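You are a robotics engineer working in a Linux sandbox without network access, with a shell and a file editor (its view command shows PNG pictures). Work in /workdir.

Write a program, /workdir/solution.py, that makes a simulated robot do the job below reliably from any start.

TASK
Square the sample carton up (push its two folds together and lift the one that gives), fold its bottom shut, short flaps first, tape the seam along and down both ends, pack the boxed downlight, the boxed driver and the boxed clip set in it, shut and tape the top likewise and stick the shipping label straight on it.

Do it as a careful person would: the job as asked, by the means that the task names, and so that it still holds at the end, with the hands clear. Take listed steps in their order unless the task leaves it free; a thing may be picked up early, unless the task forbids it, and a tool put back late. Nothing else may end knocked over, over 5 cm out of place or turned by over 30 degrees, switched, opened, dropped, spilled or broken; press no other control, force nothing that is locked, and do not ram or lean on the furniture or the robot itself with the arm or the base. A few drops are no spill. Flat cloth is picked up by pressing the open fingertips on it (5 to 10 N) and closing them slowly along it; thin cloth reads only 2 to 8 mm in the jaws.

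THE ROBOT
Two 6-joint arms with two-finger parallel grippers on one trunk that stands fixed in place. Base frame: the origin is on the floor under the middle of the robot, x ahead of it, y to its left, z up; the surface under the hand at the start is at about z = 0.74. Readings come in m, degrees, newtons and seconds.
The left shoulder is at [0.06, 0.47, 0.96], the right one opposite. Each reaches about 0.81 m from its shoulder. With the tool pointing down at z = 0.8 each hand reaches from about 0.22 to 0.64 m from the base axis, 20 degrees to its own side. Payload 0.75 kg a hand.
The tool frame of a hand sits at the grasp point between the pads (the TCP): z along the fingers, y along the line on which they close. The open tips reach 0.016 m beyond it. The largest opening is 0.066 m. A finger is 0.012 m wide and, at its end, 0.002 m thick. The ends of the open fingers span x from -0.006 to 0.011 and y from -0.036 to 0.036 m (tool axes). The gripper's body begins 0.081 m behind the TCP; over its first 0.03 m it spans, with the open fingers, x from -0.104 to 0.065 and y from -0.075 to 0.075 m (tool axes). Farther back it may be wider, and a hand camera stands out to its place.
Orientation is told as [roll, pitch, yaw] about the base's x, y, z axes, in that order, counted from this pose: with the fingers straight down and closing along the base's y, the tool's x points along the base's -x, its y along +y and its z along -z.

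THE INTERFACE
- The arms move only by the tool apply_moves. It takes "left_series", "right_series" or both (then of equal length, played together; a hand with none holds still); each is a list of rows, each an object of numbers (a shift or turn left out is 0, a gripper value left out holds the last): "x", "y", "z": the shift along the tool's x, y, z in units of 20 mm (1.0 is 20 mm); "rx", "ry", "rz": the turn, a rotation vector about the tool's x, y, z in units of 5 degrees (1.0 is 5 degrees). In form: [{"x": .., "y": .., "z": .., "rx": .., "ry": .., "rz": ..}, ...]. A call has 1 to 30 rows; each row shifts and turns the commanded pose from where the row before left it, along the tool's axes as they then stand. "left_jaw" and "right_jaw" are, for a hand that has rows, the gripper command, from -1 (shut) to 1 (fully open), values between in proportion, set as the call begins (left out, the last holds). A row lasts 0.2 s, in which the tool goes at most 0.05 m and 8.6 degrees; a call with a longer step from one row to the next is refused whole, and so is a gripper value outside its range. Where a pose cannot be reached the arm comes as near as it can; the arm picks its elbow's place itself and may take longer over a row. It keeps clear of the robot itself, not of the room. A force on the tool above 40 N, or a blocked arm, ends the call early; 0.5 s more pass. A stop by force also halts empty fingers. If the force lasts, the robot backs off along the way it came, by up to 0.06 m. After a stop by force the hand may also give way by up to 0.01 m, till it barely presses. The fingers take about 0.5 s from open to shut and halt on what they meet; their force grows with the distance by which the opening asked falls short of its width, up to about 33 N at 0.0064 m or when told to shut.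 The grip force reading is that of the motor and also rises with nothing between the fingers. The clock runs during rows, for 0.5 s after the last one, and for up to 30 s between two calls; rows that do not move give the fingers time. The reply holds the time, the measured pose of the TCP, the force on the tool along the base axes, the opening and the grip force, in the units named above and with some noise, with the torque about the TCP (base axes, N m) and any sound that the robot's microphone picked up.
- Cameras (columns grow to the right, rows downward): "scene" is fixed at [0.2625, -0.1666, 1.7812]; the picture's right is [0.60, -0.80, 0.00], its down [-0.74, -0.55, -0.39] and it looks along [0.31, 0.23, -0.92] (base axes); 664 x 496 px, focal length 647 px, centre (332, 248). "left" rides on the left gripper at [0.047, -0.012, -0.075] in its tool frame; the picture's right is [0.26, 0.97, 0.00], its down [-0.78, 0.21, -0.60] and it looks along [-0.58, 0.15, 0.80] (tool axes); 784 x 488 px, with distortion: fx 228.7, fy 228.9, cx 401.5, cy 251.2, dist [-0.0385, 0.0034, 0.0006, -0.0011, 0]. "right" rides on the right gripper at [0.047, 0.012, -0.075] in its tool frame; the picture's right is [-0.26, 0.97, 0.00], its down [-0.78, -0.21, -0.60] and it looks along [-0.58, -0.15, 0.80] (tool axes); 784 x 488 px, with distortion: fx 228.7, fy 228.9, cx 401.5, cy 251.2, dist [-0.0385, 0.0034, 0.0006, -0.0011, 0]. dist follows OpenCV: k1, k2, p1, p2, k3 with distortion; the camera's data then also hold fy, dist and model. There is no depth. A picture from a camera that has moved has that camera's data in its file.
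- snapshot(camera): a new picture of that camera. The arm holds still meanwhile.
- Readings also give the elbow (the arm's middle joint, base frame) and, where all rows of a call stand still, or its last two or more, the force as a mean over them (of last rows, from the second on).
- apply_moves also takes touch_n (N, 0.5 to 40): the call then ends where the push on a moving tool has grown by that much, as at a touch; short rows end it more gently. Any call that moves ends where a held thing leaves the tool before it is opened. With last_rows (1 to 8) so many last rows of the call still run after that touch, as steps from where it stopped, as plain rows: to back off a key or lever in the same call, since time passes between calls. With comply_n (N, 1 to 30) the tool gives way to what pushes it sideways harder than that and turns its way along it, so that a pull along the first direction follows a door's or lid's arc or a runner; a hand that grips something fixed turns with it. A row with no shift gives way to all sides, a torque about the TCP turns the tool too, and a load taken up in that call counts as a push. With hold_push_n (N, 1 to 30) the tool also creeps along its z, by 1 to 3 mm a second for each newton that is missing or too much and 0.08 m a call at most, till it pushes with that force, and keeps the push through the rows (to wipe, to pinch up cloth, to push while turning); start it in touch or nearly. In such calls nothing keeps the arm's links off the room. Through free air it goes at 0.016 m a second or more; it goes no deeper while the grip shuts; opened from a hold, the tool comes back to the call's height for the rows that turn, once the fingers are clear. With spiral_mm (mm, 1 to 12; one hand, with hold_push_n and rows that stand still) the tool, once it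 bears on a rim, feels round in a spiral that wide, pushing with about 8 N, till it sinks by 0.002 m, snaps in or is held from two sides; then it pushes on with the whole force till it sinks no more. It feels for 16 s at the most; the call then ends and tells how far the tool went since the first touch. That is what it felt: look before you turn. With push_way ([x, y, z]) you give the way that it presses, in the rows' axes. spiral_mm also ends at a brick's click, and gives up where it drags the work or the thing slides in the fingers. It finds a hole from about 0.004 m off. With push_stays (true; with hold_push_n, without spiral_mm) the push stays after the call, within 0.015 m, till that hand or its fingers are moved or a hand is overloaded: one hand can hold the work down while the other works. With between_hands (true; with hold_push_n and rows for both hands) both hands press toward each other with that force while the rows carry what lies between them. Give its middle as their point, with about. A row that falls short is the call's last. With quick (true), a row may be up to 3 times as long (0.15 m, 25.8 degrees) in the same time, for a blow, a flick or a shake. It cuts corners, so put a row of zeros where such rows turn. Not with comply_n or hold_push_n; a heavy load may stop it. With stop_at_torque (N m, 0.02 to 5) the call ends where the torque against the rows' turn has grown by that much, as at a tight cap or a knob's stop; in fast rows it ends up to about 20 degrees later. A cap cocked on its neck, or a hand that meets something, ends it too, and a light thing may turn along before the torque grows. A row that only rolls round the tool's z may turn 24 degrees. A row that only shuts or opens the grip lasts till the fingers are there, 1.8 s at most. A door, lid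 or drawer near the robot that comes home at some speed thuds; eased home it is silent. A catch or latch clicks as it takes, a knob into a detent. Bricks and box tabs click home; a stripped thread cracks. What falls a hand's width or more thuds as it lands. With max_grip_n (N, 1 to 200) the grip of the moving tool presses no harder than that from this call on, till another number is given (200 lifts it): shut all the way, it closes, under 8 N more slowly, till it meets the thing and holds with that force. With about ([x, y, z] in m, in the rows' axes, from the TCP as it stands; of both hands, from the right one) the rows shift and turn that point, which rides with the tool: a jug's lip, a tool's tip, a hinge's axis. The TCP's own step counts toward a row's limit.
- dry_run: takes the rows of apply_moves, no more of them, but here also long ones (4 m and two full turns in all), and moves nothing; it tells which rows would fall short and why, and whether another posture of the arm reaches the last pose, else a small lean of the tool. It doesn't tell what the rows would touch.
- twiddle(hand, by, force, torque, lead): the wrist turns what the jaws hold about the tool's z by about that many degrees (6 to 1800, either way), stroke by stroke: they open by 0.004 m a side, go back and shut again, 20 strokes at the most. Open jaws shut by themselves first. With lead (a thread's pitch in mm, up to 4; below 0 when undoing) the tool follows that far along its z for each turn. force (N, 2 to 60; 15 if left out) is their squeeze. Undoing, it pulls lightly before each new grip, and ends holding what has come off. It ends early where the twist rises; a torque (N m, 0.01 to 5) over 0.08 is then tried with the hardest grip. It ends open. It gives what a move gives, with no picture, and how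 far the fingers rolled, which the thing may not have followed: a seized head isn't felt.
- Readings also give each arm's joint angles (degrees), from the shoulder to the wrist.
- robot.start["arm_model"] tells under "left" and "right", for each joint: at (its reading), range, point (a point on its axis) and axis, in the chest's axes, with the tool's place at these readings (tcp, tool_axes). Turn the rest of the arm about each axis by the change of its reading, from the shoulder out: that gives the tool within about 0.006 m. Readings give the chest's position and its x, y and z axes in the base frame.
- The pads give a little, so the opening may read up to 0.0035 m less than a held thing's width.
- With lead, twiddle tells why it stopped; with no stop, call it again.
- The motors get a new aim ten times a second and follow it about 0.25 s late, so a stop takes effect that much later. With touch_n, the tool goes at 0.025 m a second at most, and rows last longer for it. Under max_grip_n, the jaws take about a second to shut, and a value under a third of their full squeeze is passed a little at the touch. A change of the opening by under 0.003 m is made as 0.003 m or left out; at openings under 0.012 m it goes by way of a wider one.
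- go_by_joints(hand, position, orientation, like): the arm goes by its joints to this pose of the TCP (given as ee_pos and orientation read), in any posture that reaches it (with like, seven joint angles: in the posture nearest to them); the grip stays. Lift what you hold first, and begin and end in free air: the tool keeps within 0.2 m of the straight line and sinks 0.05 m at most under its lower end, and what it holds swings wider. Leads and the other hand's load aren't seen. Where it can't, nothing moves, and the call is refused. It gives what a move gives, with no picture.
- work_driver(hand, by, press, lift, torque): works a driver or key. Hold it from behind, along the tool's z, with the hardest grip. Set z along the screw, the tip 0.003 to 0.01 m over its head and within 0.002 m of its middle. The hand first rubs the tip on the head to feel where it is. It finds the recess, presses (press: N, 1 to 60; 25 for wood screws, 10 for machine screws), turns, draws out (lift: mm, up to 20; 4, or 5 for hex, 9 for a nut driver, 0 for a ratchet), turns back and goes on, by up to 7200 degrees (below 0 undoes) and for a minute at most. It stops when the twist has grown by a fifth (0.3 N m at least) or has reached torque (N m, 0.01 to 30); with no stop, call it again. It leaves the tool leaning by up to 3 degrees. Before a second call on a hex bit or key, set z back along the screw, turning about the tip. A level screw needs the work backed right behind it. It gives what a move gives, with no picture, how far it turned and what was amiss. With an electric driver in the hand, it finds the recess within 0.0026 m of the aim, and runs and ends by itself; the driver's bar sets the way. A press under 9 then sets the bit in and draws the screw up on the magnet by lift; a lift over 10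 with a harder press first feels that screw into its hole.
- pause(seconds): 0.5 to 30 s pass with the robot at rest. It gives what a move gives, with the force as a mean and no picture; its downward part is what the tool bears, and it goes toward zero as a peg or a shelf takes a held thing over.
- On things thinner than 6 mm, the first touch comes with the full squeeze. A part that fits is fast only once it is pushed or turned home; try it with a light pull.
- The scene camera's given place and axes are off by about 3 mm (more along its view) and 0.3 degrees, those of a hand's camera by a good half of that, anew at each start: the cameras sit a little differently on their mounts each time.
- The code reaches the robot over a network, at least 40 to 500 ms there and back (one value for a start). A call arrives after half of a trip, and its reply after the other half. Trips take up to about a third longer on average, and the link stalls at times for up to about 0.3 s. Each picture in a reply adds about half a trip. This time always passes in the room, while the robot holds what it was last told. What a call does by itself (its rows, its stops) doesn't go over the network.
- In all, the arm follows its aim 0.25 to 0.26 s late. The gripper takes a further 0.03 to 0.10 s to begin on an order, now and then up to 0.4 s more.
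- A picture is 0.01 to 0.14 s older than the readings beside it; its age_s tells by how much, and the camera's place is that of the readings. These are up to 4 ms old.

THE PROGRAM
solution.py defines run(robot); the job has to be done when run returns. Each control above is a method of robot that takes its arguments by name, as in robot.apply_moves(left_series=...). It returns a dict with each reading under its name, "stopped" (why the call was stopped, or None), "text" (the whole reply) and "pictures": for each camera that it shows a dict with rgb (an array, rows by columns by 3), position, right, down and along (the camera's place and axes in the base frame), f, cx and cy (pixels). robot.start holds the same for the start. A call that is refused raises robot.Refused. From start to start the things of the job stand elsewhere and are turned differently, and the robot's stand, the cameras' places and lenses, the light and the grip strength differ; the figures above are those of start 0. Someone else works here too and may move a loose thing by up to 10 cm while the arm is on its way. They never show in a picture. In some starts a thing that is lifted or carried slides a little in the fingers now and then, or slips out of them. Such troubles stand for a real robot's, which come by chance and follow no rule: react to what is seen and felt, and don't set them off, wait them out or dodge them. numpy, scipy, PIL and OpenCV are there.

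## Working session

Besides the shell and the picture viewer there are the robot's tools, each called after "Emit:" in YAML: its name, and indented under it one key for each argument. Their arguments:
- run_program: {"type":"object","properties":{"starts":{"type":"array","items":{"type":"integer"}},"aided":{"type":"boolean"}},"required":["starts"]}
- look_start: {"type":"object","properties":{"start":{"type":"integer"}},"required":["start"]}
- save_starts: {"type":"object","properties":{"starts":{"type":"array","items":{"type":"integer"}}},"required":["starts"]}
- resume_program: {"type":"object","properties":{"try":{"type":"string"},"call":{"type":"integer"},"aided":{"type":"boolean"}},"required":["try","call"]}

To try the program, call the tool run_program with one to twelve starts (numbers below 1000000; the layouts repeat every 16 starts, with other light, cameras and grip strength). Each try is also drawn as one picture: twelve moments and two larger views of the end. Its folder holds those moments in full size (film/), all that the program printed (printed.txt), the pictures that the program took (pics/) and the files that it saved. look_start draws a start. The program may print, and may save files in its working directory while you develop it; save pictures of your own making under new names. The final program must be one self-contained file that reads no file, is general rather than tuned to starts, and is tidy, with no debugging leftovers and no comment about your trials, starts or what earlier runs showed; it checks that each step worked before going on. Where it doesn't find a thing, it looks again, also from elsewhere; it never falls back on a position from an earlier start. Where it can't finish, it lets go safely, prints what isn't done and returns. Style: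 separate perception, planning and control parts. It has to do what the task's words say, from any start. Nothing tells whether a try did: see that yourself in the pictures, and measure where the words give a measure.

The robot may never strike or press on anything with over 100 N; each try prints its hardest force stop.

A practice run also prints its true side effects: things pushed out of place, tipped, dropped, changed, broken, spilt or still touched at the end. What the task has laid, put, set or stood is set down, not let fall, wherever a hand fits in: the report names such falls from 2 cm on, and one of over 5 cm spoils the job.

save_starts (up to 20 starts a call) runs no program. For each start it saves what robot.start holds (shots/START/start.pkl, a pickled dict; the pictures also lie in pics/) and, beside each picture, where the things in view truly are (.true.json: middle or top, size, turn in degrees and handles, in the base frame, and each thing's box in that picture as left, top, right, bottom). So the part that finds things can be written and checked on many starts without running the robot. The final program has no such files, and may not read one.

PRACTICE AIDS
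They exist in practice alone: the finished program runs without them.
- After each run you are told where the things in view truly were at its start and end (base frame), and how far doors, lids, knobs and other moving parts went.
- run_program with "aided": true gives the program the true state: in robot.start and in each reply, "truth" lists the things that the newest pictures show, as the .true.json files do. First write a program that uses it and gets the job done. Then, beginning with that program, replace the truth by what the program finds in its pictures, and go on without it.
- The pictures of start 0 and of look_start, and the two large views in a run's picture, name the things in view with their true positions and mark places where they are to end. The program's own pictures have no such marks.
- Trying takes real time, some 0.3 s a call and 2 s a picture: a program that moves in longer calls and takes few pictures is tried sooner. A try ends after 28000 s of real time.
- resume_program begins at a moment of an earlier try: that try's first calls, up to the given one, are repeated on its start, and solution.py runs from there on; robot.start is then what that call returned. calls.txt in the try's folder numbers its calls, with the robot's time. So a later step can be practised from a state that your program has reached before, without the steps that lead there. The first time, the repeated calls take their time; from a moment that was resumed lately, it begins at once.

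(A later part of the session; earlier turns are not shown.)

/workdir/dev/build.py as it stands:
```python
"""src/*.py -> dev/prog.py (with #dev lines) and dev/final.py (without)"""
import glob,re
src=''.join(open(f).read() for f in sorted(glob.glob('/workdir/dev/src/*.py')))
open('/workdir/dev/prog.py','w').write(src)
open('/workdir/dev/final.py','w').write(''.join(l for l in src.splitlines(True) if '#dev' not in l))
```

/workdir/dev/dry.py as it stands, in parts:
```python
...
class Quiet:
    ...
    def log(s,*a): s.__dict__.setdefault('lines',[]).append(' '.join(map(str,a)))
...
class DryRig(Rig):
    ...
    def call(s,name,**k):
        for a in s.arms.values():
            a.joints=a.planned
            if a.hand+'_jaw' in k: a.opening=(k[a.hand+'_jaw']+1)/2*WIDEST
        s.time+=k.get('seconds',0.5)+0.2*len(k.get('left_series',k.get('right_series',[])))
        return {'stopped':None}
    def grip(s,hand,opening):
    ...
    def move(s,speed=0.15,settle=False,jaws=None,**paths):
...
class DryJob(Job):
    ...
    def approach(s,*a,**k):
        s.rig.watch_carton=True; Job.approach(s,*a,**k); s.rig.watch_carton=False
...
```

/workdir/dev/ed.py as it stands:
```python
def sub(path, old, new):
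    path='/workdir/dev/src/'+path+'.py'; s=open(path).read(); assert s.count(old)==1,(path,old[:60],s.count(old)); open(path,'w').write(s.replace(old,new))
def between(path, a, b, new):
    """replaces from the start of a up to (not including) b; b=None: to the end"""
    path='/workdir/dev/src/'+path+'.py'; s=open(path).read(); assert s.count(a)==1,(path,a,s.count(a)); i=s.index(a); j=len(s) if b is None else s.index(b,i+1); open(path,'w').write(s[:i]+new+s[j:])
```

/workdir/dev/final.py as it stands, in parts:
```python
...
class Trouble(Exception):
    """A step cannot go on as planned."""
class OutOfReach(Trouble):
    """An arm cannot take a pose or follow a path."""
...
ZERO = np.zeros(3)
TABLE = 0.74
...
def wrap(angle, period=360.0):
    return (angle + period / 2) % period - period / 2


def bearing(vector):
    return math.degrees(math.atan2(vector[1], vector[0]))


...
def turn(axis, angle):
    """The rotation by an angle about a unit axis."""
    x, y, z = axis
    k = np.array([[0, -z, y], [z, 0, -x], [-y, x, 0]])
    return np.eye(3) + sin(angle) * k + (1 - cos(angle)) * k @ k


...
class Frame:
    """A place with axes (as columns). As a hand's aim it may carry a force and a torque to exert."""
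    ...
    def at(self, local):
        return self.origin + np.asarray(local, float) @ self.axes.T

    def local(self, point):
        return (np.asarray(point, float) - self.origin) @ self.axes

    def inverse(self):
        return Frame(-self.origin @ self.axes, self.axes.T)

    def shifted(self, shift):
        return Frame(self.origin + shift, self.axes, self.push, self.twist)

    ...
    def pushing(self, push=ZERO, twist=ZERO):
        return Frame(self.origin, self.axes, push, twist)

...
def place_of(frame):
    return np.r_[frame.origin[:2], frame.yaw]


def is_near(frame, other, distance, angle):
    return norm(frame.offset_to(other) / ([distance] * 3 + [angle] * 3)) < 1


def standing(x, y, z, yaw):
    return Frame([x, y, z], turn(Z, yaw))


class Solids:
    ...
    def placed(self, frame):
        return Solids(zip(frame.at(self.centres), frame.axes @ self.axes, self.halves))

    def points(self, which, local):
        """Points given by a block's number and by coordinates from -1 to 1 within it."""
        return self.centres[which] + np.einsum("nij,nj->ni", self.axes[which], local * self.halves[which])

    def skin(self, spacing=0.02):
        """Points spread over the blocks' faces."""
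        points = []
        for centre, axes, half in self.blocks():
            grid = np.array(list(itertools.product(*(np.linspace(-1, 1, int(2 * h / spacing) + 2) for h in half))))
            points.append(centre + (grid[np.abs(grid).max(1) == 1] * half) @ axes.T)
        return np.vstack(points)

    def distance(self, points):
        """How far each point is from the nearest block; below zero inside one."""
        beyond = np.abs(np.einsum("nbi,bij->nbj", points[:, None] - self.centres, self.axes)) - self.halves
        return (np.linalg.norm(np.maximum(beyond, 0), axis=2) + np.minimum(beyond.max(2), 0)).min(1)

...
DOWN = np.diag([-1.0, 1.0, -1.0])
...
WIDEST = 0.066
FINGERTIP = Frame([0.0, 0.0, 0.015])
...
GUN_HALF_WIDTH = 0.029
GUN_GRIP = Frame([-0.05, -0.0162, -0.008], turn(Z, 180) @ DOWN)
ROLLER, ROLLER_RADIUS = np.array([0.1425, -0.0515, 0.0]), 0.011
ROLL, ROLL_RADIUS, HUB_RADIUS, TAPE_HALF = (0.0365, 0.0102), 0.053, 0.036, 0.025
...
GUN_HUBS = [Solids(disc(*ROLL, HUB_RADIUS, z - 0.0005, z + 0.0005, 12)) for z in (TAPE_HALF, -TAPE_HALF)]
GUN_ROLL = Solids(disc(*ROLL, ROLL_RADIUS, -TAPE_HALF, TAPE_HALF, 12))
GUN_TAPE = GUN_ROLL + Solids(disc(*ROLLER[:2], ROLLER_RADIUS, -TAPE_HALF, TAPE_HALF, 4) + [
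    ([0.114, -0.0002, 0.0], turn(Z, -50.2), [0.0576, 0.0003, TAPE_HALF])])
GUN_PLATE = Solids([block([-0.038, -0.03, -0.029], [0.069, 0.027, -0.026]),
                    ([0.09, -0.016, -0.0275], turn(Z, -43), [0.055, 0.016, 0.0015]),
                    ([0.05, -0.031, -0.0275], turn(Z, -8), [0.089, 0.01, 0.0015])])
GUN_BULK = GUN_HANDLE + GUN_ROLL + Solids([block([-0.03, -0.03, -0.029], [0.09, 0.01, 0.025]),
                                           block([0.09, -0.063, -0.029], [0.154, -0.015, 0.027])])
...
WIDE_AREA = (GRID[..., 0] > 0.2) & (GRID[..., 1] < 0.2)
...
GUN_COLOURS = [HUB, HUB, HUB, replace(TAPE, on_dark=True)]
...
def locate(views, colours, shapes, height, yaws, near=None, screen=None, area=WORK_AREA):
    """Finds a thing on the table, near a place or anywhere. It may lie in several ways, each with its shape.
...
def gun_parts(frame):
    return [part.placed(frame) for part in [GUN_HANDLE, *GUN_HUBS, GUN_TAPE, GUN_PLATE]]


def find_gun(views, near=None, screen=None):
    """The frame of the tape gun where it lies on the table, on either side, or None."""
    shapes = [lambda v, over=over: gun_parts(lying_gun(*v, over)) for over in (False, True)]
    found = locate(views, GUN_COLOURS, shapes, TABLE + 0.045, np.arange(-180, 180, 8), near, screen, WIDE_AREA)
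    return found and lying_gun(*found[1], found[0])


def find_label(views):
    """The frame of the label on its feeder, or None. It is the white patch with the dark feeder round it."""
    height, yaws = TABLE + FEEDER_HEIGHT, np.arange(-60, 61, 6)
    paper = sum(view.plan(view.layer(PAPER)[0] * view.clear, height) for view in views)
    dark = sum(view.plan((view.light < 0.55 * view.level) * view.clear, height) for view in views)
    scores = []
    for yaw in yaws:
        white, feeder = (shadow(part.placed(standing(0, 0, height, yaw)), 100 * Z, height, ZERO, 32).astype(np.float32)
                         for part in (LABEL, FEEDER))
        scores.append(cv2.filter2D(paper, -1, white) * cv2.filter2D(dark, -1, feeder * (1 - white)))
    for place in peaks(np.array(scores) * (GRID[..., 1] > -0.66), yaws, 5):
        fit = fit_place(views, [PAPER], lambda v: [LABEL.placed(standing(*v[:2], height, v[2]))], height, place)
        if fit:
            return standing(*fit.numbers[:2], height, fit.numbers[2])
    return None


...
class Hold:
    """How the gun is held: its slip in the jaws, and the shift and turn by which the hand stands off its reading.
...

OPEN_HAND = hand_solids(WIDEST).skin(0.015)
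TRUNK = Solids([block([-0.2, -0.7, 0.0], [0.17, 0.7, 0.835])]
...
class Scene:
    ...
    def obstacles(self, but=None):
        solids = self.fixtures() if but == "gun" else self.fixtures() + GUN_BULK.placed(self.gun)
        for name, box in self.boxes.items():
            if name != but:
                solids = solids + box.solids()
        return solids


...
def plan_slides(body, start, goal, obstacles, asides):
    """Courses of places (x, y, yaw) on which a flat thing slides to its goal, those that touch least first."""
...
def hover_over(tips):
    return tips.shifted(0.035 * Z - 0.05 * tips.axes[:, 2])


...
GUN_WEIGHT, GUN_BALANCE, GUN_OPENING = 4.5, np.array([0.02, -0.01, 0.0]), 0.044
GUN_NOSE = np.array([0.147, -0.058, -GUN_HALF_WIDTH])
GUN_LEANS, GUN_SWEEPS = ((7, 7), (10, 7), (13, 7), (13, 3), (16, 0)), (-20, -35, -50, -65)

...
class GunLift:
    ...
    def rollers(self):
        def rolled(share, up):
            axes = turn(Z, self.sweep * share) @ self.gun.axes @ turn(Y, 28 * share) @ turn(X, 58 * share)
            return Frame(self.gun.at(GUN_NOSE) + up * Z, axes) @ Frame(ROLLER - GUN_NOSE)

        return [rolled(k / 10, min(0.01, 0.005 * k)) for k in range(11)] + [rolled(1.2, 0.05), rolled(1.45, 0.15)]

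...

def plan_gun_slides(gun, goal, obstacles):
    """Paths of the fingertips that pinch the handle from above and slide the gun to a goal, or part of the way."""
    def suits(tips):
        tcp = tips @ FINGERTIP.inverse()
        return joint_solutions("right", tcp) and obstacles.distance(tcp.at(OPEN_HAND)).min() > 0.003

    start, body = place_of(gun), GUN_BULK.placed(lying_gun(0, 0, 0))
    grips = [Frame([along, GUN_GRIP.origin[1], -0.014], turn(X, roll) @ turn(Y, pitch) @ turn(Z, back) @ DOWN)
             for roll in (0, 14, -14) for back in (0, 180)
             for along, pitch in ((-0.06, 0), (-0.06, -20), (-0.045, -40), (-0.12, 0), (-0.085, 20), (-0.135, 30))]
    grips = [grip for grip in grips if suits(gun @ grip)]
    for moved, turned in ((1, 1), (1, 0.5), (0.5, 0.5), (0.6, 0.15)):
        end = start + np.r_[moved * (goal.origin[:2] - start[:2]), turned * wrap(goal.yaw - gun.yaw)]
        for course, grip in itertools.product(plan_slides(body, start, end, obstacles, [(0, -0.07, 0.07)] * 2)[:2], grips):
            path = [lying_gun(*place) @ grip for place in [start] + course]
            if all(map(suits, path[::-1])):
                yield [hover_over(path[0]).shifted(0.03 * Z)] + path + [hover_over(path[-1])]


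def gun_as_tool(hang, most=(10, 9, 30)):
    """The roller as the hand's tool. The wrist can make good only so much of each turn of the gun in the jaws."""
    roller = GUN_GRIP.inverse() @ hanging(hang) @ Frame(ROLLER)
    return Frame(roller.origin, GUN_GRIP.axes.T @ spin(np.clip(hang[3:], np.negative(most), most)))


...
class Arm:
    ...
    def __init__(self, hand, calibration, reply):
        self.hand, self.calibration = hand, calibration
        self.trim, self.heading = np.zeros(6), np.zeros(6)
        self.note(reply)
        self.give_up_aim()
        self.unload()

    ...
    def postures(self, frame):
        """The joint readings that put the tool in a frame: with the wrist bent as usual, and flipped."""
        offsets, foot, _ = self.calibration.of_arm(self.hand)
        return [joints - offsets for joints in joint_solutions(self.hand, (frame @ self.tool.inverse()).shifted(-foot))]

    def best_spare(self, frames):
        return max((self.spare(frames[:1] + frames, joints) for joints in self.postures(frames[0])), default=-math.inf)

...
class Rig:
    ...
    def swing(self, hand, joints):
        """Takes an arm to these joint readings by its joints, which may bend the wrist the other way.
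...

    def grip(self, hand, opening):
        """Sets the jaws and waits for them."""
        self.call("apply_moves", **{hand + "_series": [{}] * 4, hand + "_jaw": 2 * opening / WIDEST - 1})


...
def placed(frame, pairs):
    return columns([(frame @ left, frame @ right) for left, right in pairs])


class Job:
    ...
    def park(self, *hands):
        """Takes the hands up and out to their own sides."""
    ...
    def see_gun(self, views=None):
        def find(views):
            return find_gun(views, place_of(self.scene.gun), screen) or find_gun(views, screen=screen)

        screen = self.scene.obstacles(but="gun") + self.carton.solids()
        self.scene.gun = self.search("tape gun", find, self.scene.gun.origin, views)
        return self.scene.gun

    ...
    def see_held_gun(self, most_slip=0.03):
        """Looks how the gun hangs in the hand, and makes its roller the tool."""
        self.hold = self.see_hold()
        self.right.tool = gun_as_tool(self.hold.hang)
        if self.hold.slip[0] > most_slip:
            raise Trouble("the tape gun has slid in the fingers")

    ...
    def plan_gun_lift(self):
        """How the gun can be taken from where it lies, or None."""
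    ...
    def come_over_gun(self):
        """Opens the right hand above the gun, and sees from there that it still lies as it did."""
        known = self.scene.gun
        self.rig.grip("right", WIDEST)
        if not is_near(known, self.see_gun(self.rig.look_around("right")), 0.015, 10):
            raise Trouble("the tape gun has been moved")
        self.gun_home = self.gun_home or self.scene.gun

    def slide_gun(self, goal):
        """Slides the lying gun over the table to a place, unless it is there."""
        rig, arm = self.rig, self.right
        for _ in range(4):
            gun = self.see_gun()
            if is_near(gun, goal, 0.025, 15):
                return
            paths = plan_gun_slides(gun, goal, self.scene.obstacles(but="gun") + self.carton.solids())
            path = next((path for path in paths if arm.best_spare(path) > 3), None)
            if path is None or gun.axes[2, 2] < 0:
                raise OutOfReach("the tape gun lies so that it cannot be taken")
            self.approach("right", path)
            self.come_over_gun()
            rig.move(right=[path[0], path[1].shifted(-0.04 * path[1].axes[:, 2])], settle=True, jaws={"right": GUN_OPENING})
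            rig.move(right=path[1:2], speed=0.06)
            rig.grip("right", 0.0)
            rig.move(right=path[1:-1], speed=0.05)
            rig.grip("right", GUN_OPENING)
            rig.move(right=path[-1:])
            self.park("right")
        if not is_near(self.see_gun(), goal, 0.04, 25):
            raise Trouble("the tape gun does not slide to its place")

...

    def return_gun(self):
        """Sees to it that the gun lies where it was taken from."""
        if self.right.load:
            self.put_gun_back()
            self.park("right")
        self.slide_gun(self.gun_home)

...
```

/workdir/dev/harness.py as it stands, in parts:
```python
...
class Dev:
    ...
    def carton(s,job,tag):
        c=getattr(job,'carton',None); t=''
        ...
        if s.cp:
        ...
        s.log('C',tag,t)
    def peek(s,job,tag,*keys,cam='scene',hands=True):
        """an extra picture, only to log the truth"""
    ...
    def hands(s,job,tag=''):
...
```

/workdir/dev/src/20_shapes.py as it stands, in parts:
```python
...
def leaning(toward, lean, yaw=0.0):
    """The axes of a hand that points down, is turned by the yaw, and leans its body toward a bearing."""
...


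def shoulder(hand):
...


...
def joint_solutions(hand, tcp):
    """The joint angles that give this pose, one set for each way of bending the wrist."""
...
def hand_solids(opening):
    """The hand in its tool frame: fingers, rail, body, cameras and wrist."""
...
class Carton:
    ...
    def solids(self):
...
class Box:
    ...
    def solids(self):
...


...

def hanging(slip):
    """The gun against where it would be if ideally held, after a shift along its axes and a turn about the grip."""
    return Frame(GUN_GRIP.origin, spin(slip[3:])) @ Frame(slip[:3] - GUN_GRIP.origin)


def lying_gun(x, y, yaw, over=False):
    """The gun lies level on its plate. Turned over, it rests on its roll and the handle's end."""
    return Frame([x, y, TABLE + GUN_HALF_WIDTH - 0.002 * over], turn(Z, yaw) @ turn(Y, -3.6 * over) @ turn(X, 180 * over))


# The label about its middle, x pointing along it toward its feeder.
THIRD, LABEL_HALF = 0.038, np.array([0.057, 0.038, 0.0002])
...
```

```bash
cd /workdir; cat > /tmp/e.py <<'EOF'
from ed import *
sub('30_perception','*GUN_HUBS, GUN_TAPE, GUN_PLATE]]','*GUN_HUBS, GUN_ROLL, GUN_PLATE]]')
between('30_perception','def find_gun(','def find_label(','''def find_gun(views, near=None, screen=None):
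    """The frame of the tape gun, however it rests on the table, or None."""
    shapes = [lambda v, rest=rest: gun_parts(resting_gun(*v, rest)) for rest in GUN_RESTS]
    found = locate(views, GUN_COLOURS, shapes, TABLE + 0.045, np.arange(-180, 180, 8), near, screen, WIDE_AREA)
    return found and resting_gun(*found[1], GUN_RESTS[found[0]])


''')
between('20_shapes','def lying_gun(','# The label about its middle','''def resting_gun(x, y, yaw, rest=GUN_RESTS[0]):
    return standing(x, y, TABLE, yaw) @ rest


''')
sub('20_shapes','''

def hanging(slip):''','''# How it can rest: on its plate as it should, on its other side, upside down on its roll, and upright on its roller.
GUN_RESTS = [Frame(height * Z, turn(Y, -pitch) @ turn(X, roll))
             for height, pitch, roll in ((GUN_HALF_WIDTH, 0, 0), (0.027, 3.6, 180), (0.049, 20.5, -90), (0.045, 7, 90))]


def hanging(slip):''')
between('47_plan_tape','def plan_gun_slides(','def gun_as_tool(','''def is_clear(tips, obstacles):
    """Whether the right arm has a posture for these fingertips in which the hand touches nothing."""
    tcp = tips @ FINGERTIP.inverse()
    return bool(joint_solutions("right", tcp)) and obstacles.distance(tcp.at(OPEN_HAND)).min() > 0.003


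def gun_courses(gun, goal, obstacles, shares):
    """Level frames through which the lying gun slides to a goal, or by these shares of the shift and the turn."""
    start, body = place_of(gun), GUN_BULK.placed(standing(*gun.origin[:2], 0, gun.yaw).inverse() @ gun)
    for moved, turned in shares:
        end = start + np.r_[moved * (goal.origin[:2] - start[:2]), turned * wrap(goal.yaw - gun.yaw)]
        for course in plan_slides(body, start, end, obstacles, [(0, -0.07, 0.07)] * 2)[:2]:
            yield [resting_gun(*place) for place in [start] + course]


def plan_gun_slides(gun, goal, obstacles):
    """Paths of the fingertips that pinch the handle from above and slide the gun."""
    aside = math.copysign(1, gun.axes[2, 2]) * GUN_GRIP.origin[1]
    grips = [Frame([along, aside, -0.014], turn(X, roll) @ turn(Y, pitch) @ turn(Z, back) @ DOWN)
             for roll in (0, 14, -14) for back in (0, 180)
             for along, pitch in ((-0.06, 0), (-0.06, -20), (-0.045, -40), (-0.12, 0), (-0.085, 20), (-0.135, 30))]
    grips = [grip for grip in grips if is_clear(resting_gun(*place_of(gun)) @ grip, obstacles)]
    for course in gun_courses(gun, goal, obstacles, ((1, 1), (1, 0.5), (0.5, 0.5), (0.6, 0.15))) if grips else ():
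        yield from ([frame @ grip for frame in course] for grip in grips)


def strokes(points, gun, push=ZERO):
    """Paths of the shut fingertips through points, with the hand leaning toward its shoulder and clear of the gun."""
    toward = bearing(shoulder("right") - points[0])
    for lean, aside, back in itertools.product((0, 20, 35, 45, 55), (0, 30, -30), (0, 180)):
        axes = leaning(toward + aside, lean, toward + aside + back)
        if GUN_BULK.placed(gun).distance((Frame(points[0] + 0.01 * Z, axes) @ FINGERTIP.inverse()).at(SHUT_HAND)).min() > 0:
            yield [Frame(point, axes, push) for point in points]


def plan_gun_drags(gun, goal, obstacles):
    """For a gun whose handle is out of reach: paths on which the fingertips press on its side and draw it nearer."""
    for course, along in itertools.product(gun_courses(gun, goal, obstacles, ((1, 0), (0.5, 0))), (0.03, 0.07)):
        yield from strokes([frame.at([along, 0.0, TAPE_HALF + 0.002]) for frame in course], gun, -12 * Z)


def plan_gun_tippings(gun):
    """For a gun that stands on edge: paths on which the fingertips tip it over on to its plate."""
    for spot in (gun.at([*ROLL, 0]) + 0.035 * Z, gun.at(ROLLER)):
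        if spot[2] > TABLE + 0.08:
            yield from strokes([spot + side * gun.axes[:, 2] for side in (0.05, -0.04)], gun)


def plan_gun_turnings(gun):
    """For a gun on its wrong side: paths that lift it by the handle's end till it hangs, and lay it down the other way."""
    level = standing(*gun.origin[:2], TABLE, gun.yaw + 180)
    stops = ((0.125, 0.022, 15), (0.096, 0.14, 10), (0.03, 0.23, 0), (0.03, 0.315, -5), (0.07, 0.315, 45), (0.07, 0.275, 45),
             (0.015, 0.25, 35), (-0.06, 0.195, 20), (-0.108, 0.12, 10), (-0.125, 0.031, 0))
    for back, roll in itertools.product((0, 180), (0, 10, -10)):
        yield [level @ Frame([x, GUN_GRIP.origin[1], z], turn(Y, -pitch) @ turn(X, roll) @ turn(Z, back) @ DOWN) @ FINGERTIP
               for x, z, pitch in stops]


def plan_gun_moves(gun, goal, obstacles):
    """The next move that brings a gun nearer to lying at its goal, as choices: each a path and a force to pinch with."""
    if abs(gun.axes[2, 2]) < 0.5:
        choices = [(plan_gun_tippings(gun), 0)]
    else:
        over = gun.axes[2, 2] < 0
        goal = goal.turned(turn(Z, 180 * over))
        choices = [(plan_gun_turnings(gun), LIGHT_GRIP)] if over and is_near(gun, goal, 0.05, 25) else []
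        choices += [(plan_gun_slides(gun, goal, obstacles), FULL_GRIP), (plan_gun_drags(gun, goal, obstacles), 0)]
    for paths, force in choices:
        for path in paths:
            if all(is_clear(tips, obstacles) for tips in path[::-1]):
                yield [hover_over(path[0].pushing()).shifted(0.03 * Z)] + path + [hover_over(path[-1].pushing())], force


''')
sub('47_plan_tape','''GUN_LEANS, GUN_SWEEPS =''','''LIGHT_GRIP, FULL_GRIP = 12, 200
GUN_LEANS, GUN_SWEEPS =''')
sub('42_plan_room','OPEN_HAND = hand_solids(WIDEST).skin(0.015)','OPEN_HAND, SHUT_HAND = (hand_solids(opening).skin(0.015) for opening in (WIDEST, 0.0))')
between('50_control','    def grip(self, hand, opening):',None,'''    def grip(self, hand, opening, force=FULL_GRIP):
        """Sets the jaws, to press with this force at the most, and waits for them."""
        arm = self.arms[hand]
        limit, arm.grip_limit = {} if force == arm.grip_limit else {"max_grip_n": force}, force
        self.call("apply_moves", **{hand + "_series": [{}] * (8 if limit else 4), hand + "_jaw": 2 * opening / WIDEST - 1}, **limit)
''')
sub('50_control','''        self.trim, self.heading = np.zeros(6), np.zeros(6)
''','''        self.trim, self.heading, self.grip_limit = np.zeros(6), np.zeros(6), FULL_GRIP
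''')
between('60_job','    def slide_gun(self, goal):','    def return_gun(self):','''    def bring_gun(self, goal):
        """Sees to it that the gun lies on its plate at a place, however and wherever it has come to rest."""
        rig, arm = self.rig, self.right
        for _ in range(8):
            gun = self.see_gun()
            if gun.axes[2, 2] > 0.5 and is_near(gun, goal, 0.025, 15):
                return
            moves = plan_gun_moves(gun, goal, self.scene.obstacles(but="gun") + self.carton.solids())
            path, force = next((move for move in moves if arm.best_spare(move[0]) > 3), (None, 0))
            if path is None:
                raise OutOfReach("the tape gun lies so that it cannot be taken")
            DEV.log("   MOVE GUN", force, len(path), path[1].origin * 1000, path[1].axes[:, 2])  #dev
            self.approach("right", path)
            self.come_over_gun()
            rig.move(right=[path[0], path[1].pushing().shifted(-0.04 * path[1].axes[:, 2])], settle=True,
                     jaws={"right": GUN_OPENING if force else 0.0})
            rig.move(right=path[1:2], speed=0.06)
            if force:
                rig.grip("right", 0.0, force)
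            rig.move(right=path[1:-1], speed=0.05)
            DEV.peek(self, "slid", "gun", cam="right")  #dev
            if force:
                rig.grip("right", GUN_OPENING)
            rig.move(right=path[-1:])
            self.park("right")
        raise Trouble("the tape gun cannot be brought to its place")

    def take_gun(self):
        """Takes the gun by its handle, with the wrist flipped. One that does not lie handy is first brought to lie so."""
        rig, arm, gun = self.rig, self.right, self.see_gun()
        if not (gun.axes[2, 2] > 0.5 and is_near(gun, self.gun_start, 0.12, 40) and self.plan_gun_lift()):
            self.bring_gun(self.gun_start)
        lift = self.plan_gun_lift()
        if lift:
            rig.swing("right", arm.postures(lift.grip(0.13))[1])
            self.come_over_gun()
            lift = self.gun_lift = self.plan_gun_lift()
        if not lift:
            raise OutOfReach("the tape gun lies so that it cannot be taken")
        rig.move(right=[lift.grip(0.13), lift.grip(0.06)], settle=True, jaws={"right": GUN_OPENING})
        rig.move(right=[lift.grip()] * 3, speed=0.06)
        DEV.hands(self, "at gun")  #dev
        rig.grip("right", 0.0)
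        self.hold, arm.tool = Hold(lift.hang), gun_as_tool(lift.hang, 90)
        arm.load, arm.weight, arm.weight_centre = "tape gun", GUN_WEIGHT, GUN_GRIP.local(GUN_BALANCE)
        rig.move(right=lift.rollers(), speed=0.1)
        self.see_held_gun()

''')
sub('60_job','self.slide_gun(self.gun_home)','self.bring_gun(self.gun_home)')
EOF
./py /tmp/e.py; python3 dev/build.py; grep -n "lying_gun\|slide_gun\|plan_gun_slides" dev/src/*.py dev/dry*.py dev/t_slide.py; cat dev/t_slide.py; grep -n "def is_near" -A4 dev/src/*.py; grep -n "def place_of" -A3 dev/src/*.py; cat dev/dry.py
```

```text
dev/src/47_plan_tape.py:68:def plan_gun_slides(gun, goal, obstacles):
dev/src/47_plan_tape.py:119:        choices += [(plan_gun_slides(gun, goal, obstacles), FULL_GRIP), (plan_gun_drags(gun, goal, obstacles), 0)]
dev/dry.py:13:    return flat,Scene(front,{7:.4,6:.45}.get(k,.5),standing(*f['centre'][:2],TABLE,f['yaw']+90)@Frame([-0.092,0,0]),standing(*l['centre'],l['yaw']+90),lying_gun(*g['centre'][:2],g['yaw']),{n:lying_box(BOX_SIZES[n],*T['boxed '+n]['centre'][:2],T['boxed '+n]['yaw']) for n in BOX_SIZES})
dev/t_slide.py:6:        g=lying_gun(*(home.origin[:2]+[0.05,0.05]+rng.uniform(-.17,.17,2)),rng.uniform(-180,180)); P=GUN_BULK.placed(g).skin(0.02)
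dev/t_slide.py:11:            path=next((p for p in plan_gun_slides(cur,home,obs) if job.right.best_spare(p)>3),None)
from dry import *
rng=np.random.default_rng(int(sys.argv[1])); prog.DEV=Quiet(); n=0; bad=[]; T=[]
for k in range(int(sys.argv[1]),16,2):
    job=DryJob(k); sc=job.scene; job.work=choose_work_place(sc); sc.boxes={}; C=upright_carton(*job.work,SEAM,90,[90]*4); obs=sc.obstacles(but='gun')+C.solids(); home=sc.gun; got=0
    while got<5:
        g=lying_gun(*(home.origin[:2]+[0.05,0.05]+rng.uniform(-.17,.17,2)),rng.uniform(-180,180)); P=GUN_BULK.placed(g).skin(0.02)
        if obs.distance(P).min()<0.003 or P[:,0].min()<sc.front: continue
        got+=1; n+=1; t0=time.time(); cur=g; out=[]
        for _ in range(4):
            if is_near(cur,home,.025,15): break
            path=next((p for p in plan_gun_slides(cur,home,obs) if job.right.best_spare(p)>3),None)
            if path is None: out.append('none'); break
            grip=cur.inverse()@path[1]; G=[t@grip.inverse() for t in densify([path[1:-1]],0.02)[0]]
            out.append('%.0f'%(1000*min(obs.distance(GUN_BULK.placed(f).skin(0.02)).min() for f in G))); cur=G[-1]
        T.append(time.time()-t0)
        if 'none' in out or len(out)>1 or (out and int(out[0])<-3): bad.append('%d %s %s'%(k,(place_of(g)*[1e3,1e3,1]).round().astype(int),out))
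print(n,'t max %.1f'%max(T),*bad,sep='\n')
dev/src/10_geometry.py:143:def is_near(frame, other, distance, angle):
dev/src/10_geometry.py-144-    return norm(frame.offset_to(other) / ([distance] * 3 + [angle] * 3)) < 1
dev/src/10_geometry.py-145-
dev/src/10_geometry.py-146-
dev/src/10_geometry.py-147-def standing(x, y, z, yaw):
dev/src/10_geometry.py:139:def place_of(frame):
dev/src/10_geometry.py-140-    return np.r_[frame.origin[:2], frame.yaw]
dev/src/10_geometry.py-141-
dev/src/10_geometry.py-142-
"""Runs the job with a perfect robot and expected states: checks reach, joint limits and clearance on the 16 layouts."""
import sys; sys.path.insert(0,'/workdir/dev')
from prog import *
import prog,json,glob,pickle,cmodel,traceback,time
np.set_printoptions(suppress=True,linewidth=220,precision=2)
class Quiet:
    def __getattr__(s,n): return lambda *a,**k:None
    def log(s,*a): s.__dict__.setdefault('lines',[]).append(' '.join(map(str,a)))
def layout(k):
    T=json.load(open('/workdir/dev/layouts.json'))[str(k)]; c=T['sample carton']; yaw=c['yaw']+180
    flat=np.r_[np.array(c['centre'][:2])-level(yaw)[:2]*0.085,yaw]
    g=T['red tape gun']; l=T['shipping label']; f=T['leaflet']; front={0:.28,12:.28,6:.23,15:.23}.get(k,.18)+0.008
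    return flat,Scene(front,{7:.4,6:.45}.get(k,.5),standing(*f['centre'][:2],TABLE,f['yaw']+90)@Frame([-0.092,0,0]),standing(*l['centre'],l['yaw']+90),lying_gun(*g['centre'][:2],g['yaw']),{n:lying_box(BOX_SIZES[n],*T['boxed '+n]['centre'][:2],T['boxed '+n]['yaw']) for n in BOX_SIZES})
SHUT=hand_solids(0.0).skin(0.015)
class DryRig(Rig):
    def __init__(s):
        s.calibration=Calibration(); s.heard=[]; s.at_rest=True; s.time=0; r={}
        for h in HANDS:
            t=Posture(h,PARKED).tcp; r.update({h+'_ee_pos':t.origin,h+'_orientation':Rotation.from_matrix(t.axes@DOWN).as_euler('xyz',degrees=True),h+'_joint angles':np.insert(PARKED,2,0),h+'_opening':WIDEST,h+'_wrist_force':ZERO,h+'_ft_torque':ZERO})
        s.arms={h:Arm(h,s.calibration,r) for h in HANDS}; s.left,s.right=s.arms.values(); s.worst={}; s.holding={}
    def call(s,name,**k):
        for a in s.arms.values():
            a.joints=a.planned
            if a.hand+'_jaw' in k: a.opening=(k[a.hand+'_jaw']+1)/2*WIDEST
        s.time+=k.get('seconds',0.5)+0.2*len(k.get('left_series',k.get('right_series',[])))
        return {'stopped':None}
    def grip(s,hand,opening):
        a=s.arms[hand]; a.opening=opening; s.holding.pop(hand,None)
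        if opening<0.01:
            tip=(a.tcp@FINGERTIP).origin[None]; sc=s.job.scene
            for n,b in sc.boxes.items():
                if b.solids().distance(tip)[0]<0.003: a.opening=b.size[1]; s.holding[hand]=n
            if GUN_HANDLE.placed(sc.gun).distance(tip)[0]<0.012: a.opening=0.019; s.holding[hand]='gun'
            if hand not in s.holding and a.opening==0: a.opening=0.002
        return a.opening
    def look(s,c): return None
    def look_around(s,*h): return [None]
    def note(s,key,value,limit):
        if value<limit and value<s.worst.get(key,(9,))[0]: s.worst[key]=(value,[f.name+':%d'%f.lineno for f in traceback.extract_stack() if f.filename.endswith('prog.py') and f.name not in('move','settle')][-1])
    def move(s,speed=0.15,settle=False,jaws=None,**paths):
        arms=[s.arms[h] for h in paths]; dense=densify([[a.aim]+list(paths[a.hand]) for a in arms],0.02); sc=s.job.scene
        C={a.hand:a.course(f) for a,f in zip(arms,dense)}
        for i in range(len(dense[0])):
            q={h:C[h][i] if h in C else s.arms[h].planned for h in HANDS}; op={h:(jaws or {}).get(h,s.arms[h].opening) for h in HANDS}
            sk={h:Posture(h,q[h]).tcp.at(OPEN_HAND if op[h]>0.03 else SHUT) for h in HANDS}
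            for h in C:
                s.note(h[0]+' joint',joint_margin(q[h])/1000,0.004); s.note(h[0]+' sing',abs(q[h][4])/1000,0.006)
                body=sk[h][(OPEN_HAND if op[h]>0.03 else SHUT)[:,2]<-0.025]; s.note(h[0]+' table',body[:,2].min()-TABLE,0.008)
                s.note(h[0]+' fixt',sc.fixtures().distance(body).min(),0.012)
                tip=(Posture(h,q[h]).tcp@FINGERTIP).origin[None]
                for n,S in [('gun',GUN_BULK.placed(sc.gun))]+[(n,b.solids()) for n,b in sc.boxes.items()]:
                    if s.holding.get(h)!=n and n not in s.holding.values() and not (op[h]>0.03 and S.distance(tip)[0]<0.05): s.note(h[0]+' '+n,S.distance(sk[h]).min(),0.006)
                if s.watch_carton: s.note(h[0]+' carton',s.job.carton.solids().distance(body).min(),0.004)
            s.held(q,sk,op)
            if norm(sk['left'][0]-sk['right'][0])<0.45: s.note('hands',arm_solids('left',q['left'],op['left']).distance(sk['right']).min(),0.015)
        Rig.move(s,speed,False,jaws,**paths)
class DryJob(Job):
    def __init__(s,k):
        s.rig=DryRig(); s.rig.job=s; s.rig.watch_carton=False; s.left,s.right=s.rig.left,s.rig.right; s.flat,s.scene=layout(k); s.carton=flat_carton(*s.flat); s.expected=[]; s.gun_home=None; s.gun_start=s.scene.gun; s.extra_init()
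    def extra_init(s): pass
    def learn_arms(s): pass
    def see_flat_carton(s): return np.r_[s.carton.frame.origin[:2],s.carton.frame.yaw]
    def see_carton(s): s.carton,s.expected=(s.expected+[s.carton])[0],[]
    def persist(s,step,*a): return step()
    def see_box(s,name,*a,**k): return s.scene.boxes[name]
    def transfer(s,hand,name,grip,spot): s.notes.append('%s:%s'%(hand[0],name[:3])); Job.transfer(s,hand,name,grip,spot)
    def approach(s,*a,**k):
        s.rig.watch_carton=True; Job.approach(s,*a,**k); s.rig.watch_carton=False
exec(open('/workdir/dev/dry_more.py').read())
if __name__=='__main__':
    only=sys.argv[2].split(',') if len(sys.argv)>2 else None
    for k in (range(16) if len(sys.argv)<2 or sys.argv[1]=='all' else map(int,sys.argv[1].split(','))):
        prog.DEV=Quiet(); job=DryJob(k); job.notes=[]; out=''; t0=time.time()
        for words,step in job.steps():
            job.rig.worst={}; prog.DEV.lines=[]
            try: step()
            except Trouble as e: out+='\n    FAIL %s: %s %s %s'%(words,e,[f.name+':%d'%f.lineno for f in traceback.extract_tb(e.__traceback__)][1:4],prog.DEV.lines[-2:]); break
            finally:
                if job.rig.worst and (only is None or any(o in words for o in only)): out+='\n    '+words+': '+', '.join('%s %.0f (%s)'%(n,v*1000,w) for n,(v,w) in job.rig.worst.items())
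        print(k,'work',job.work*1000,' '.join(job.notes),'%.0fs/%.0fs'%(job.rig.time,time.time()-t0),out)
```

```bash
cd /workdir && ls dev dev/src dev/exp && wc -l dev/src/*.py && cat dev/dry.py
```

```text
dev:
__pycache__
base.py
boxpnp.py
build.py
cam.py
cmodel.py
dry.py
dry_more.py
dryall.sh
ed.py
exp
final.py
final_090.py
fitcore.py
glog.sh
harness.py
ident.py
ident2.py
ident3.py
kin.py
l.sh
lastpics.py
layouts.json
layouts.py
logs.sh
mont.py
off.py
out.sh
pair.py
pic.py
prog.py
rig0.py
seams.py
search_tape.py
src
src_094
src_099
st2.py
st3.py
state
stub.py
t1.py
t_boxes.py
t_cal.py
t_find.py
t_hang.py
t_hang2.py
t_hang3.py
t_hang4.py
t_hang5.py
t_hang6.py
t_lost.py
t_sag.py
t_seam.py
t_slide.py
tl.sh
v_hang.py
walls.py

dev/exp:
026.py
033.py
036.py
039.py
044.py
045.py
048.py
049.py
052.py
053.py
drops.py
look_walls.py

dev/src:
10_geometry.py
20_shapes.py
30_perception.py
40_planning.py
42_plan_room.py
44_plan_carton.py
46_plan_flaps.py
47_plan_tape.py
48_plan_packing.py
49_plan_label.py
50_control.py
60_job.py
   228 dev/src/10_geometry.py
   235 dev/src/20_shapes.py
   684 dev/src/30_perception.py
    72 dev/src/40_planning.py
   194 dev/src/42_plan_room.py
   133 dev/src/44_plan_carton.py
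    81 dev/src/46_plan_flaps.py
   177 dev/src/47_plan_tape.py
    68 dev/src/48_plan_packing.py
    72 dev/src/49_plan_label.py
   277 dev/src/50_control.py
   864 dev/src/60_job.py
  3085 total
"""Runs the job with a perfect robot and expected states: checks reach, joint limits and clearance on the 16 layouts."""
import sys; sys.path.insert(0,'/workdir/dev')
from prog import *
import prog,json,glob,pickle,cmodel,traceback,time
np.set_printoptions(suppress=True,linewidth=220,precision=2)
class Quiet:
    def __getattr__(s,n): return lambda *a,**k:None
    def log(s,*a): s.__dict__.setdefault('lines',[]).append(' '.join(map(str,a)))
def layout(k):
    T=json.load(open('/workdir/dev/layouts.json'))[str(k)]; c=T['sample carton']; yaw=c['yaw']+180
    flat=np.r_[np.array(c['centre'][:2])-level(yaw)[:2]*0.085,yaw]
    g=T['red tape gun']; l=T['shipping label']; f=T['leaflet']; front={0:.28,12:.28,6:.23,15:.23}.get(k,.18)+0.008
    return flat,Scene(front,{7:.4,6:.45}.get(k,.5),standing(*f['centre'][:2],TABLE,f['yaw']+90)@Frame([-0.092,0,0]),standing(*l['centre'],l['yaw']+90),lying_gun(*g['centre'][:2],g['yaw']),{n:lying_box(BOX_SIZES[n],*T['boxed '+n]['centre'][:2],T['boxed '+n]['yaw']) for n in BOX_SIZES})
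SHUT=hand_solids(0.0).skin(0.015)
class DryRig(Rig):
    def __init__(s):
        s.calibration=Calibration(); s.heard=[]; s.at_rest=True; s.time=0; r={}
        for h in HANDS:
            t=Posture(h,PARKED).tcp; r.update({h+'_ee_pos':t.origin,h+'_orientation':Rotation.from_matrix(t.axes@DOWN).as_euler('xyz',degrees=True),h+'_joint angles':np.insert(PARKED,2,0),h+'_opening':WIDEST,h+'_wrist_force':ZERO,h+'_ft_torque':ZERO})
        s.arms={h:Arm(h,s.calibration,r) for h in HANDS}; s.left,s.right=s.arms.values(); s.worst={}; s.holding={}
    def call(s,name,**k):
        for a in s.arms.values():
            a.joints=a.planned
            if a.hand+'_jaw' in k: a.opening=(k[a.hand+'_jaw']+1)/2*WIDEST
        s.time+=k.get('seconds',0.5)+0.2*len(k.get('left_series',k.get('right_series',[])))
        return {'stopped':None}
    def grip(s,hand,opening):
        a=s.arms[hand]; a.opening=opening; s.holding.pop(hand,None)
        if opening<0.01:
            tip=(a.tcp@FINGERTIP).origin[None]; sc=s.job.scene
            for n,b in sc.boxes.items():
                if b.solids().distance(tip)[0]<0.003: a.opening=b.size[1]; s.holding[hand]=n
            if GUN_HANDLE.placed(sc.gun).distance(tip)[0]<0.012: a.opening=0.019; s.holding[hand]='gun'
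            if hand not in s.holding and a.opening==0: a.opening=0.002
        return a.opening
    def look(s,c): return None
    def look_around(s,*h): return [None]
    def note(s,key,value,limit):
        if value<limit and value<s.worst.get(key,(9,))[0]: s.worst[key]=(value,[f.name+':%d'%f.lineno for f in traceback.extract_stack() if f.filename.endswith('prog.py') and f.name not in('move','settle')][-1])
    def move(s,speed=0.15,settle=False,jaws=None,**paths):
        arms=[s.arms[h] for h in paths]; dense=densify([[a.aim]+list(paths[a.hand]) for a in arms],0.02); sc=s.job.scene
        C={a.hand:a.course(f) for a,f in zip(arms,dense)}
        for i in range(len(dense[0])):
            q={h:C[h][i] if h in C else s.arms[h].planned for h in HANDS}; op={h:(jaws or {}).get(h,s.arms[h].opening) for h in HANDS}
            sk={h:Posture(h,q[h]).tcp.at(OPEN_HAND if op[h]>0.03 else SHUT) for h in HANDS}
            for h in C:
                s.note(h[0]+' joint',joint_margin(q[h])/1000,0.004); s.note(h[0]+' sing',abs(q[h][4])/1000,0.006)
                body=sk[h][(OPEN_HAND if op[h]>0.03 else SHUT)[:,2]<-0.025]; s.note(h[0]+' table',body[:,2].min()-TABLE,0.008)
                s.note(h[0]+' fixt',sc.fixtures().distance(body).min(),0.012)
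                tip=(Posture(h,q[h]).tcp@FINGERTIP).origin[None]
                for n,S in [('gun',GUN_BULK.placed(sc.gun))]+[(n,b.solids()) for n,b in sc.boxes.items()]:
                    if s.holding.get(h)!=n and n not in s.holding.values() and not (op[h]>0.03 and S.distance(tip)[0]<0.05): s.note(h[0]+' '+n,S.distance(sk[h]).min(),0.006)
                if s.watch_carton: s.note(h[0]+' carton',s.job.carton.solids().distance(body).min(),0.004)
            s.held(q,sk,op)
            if norm(sk['left'][0]-sk['right'][0])<0.45: s.note('hands',arm_solids('left',q['left'],op['left']).distance(sk['right']).min(),0.015)
        Rig.move(s,speed,False,jaws,**paths)
class DryJob(Job):
    def __init__(s,k):
        s.rig=DryRig(); s.rig.job=s; s.rig.watch_carton=False; s.left,s.right=s.rig.left,s.rig.right; s.flat,s.scene=layout(k); s.carton=flat_carton(*s.flat); s.expected=[]; s.gun_home=None; s.gun_start=s.scene.gun; s.extra_init()
    def extra_init(s): pass
    def learn_arms(s): pass
    def see_flat_carton(s): return np.r_[s.carton.frame.origin[:2],s.carton.frame.yaw]
    def see_carton(s): s.carton,s.expected=(s.expected+[s.carton])[0],[]
    def persist(s,step,*a): return step()
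    def see_box(s,name,*a,**k): return s.scene.boxes[name]
    def transfer(s,hand,name,grip,spot): s.notes.append('%s:%s'%(hand[0],name[:3])); Job.transfer(s,hand,name,grip,spot)
    def approach(s,*a,**k):
        s.rig.watch_carton=True; Job.approach(s,*a,**k); s.rig.watch_carton=False
exec(open('/workdir/dev/dry_more.py').read())
if __name__=='__main__':
    only=sys.argv[2].split(',') if len(sys.argv)>2 else None
    for k in (range(16) if len(sys.argv)<2 or sys.argv[1]=='all' else map(int,sys.argv[1].split(','))):
        prog.DEV=Quiet(); job=DryJob(k); job.notes=[]; out=''; t0=time.time()
        for words,step in job.steps():
            job.rig.worst={}; prog.DEV.lines=[]
            try: step()
            except Trouble as e: out+='\n    FAIL %s: %s %s %s'%(words,e,[f.name+':%d'%f.lineno for f in traceback.extract_tb(e.__traceback__)][1:4],prog.DEV.lines[-2:]); break
            finally:
                if job.rig.worst and (only is None or any(o in words for o in only)): out+='\n    '+words+': '+', '.join('%s %.0f (%s)'%(n,v*1000,w) for n,(v,w) in job.rig.worst.items())
        print(k,'work',job.work*1000,' '.join(job.notes),'%.0fs/%.0fs'%(job.rig.time,time.time()-t0),out)
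```

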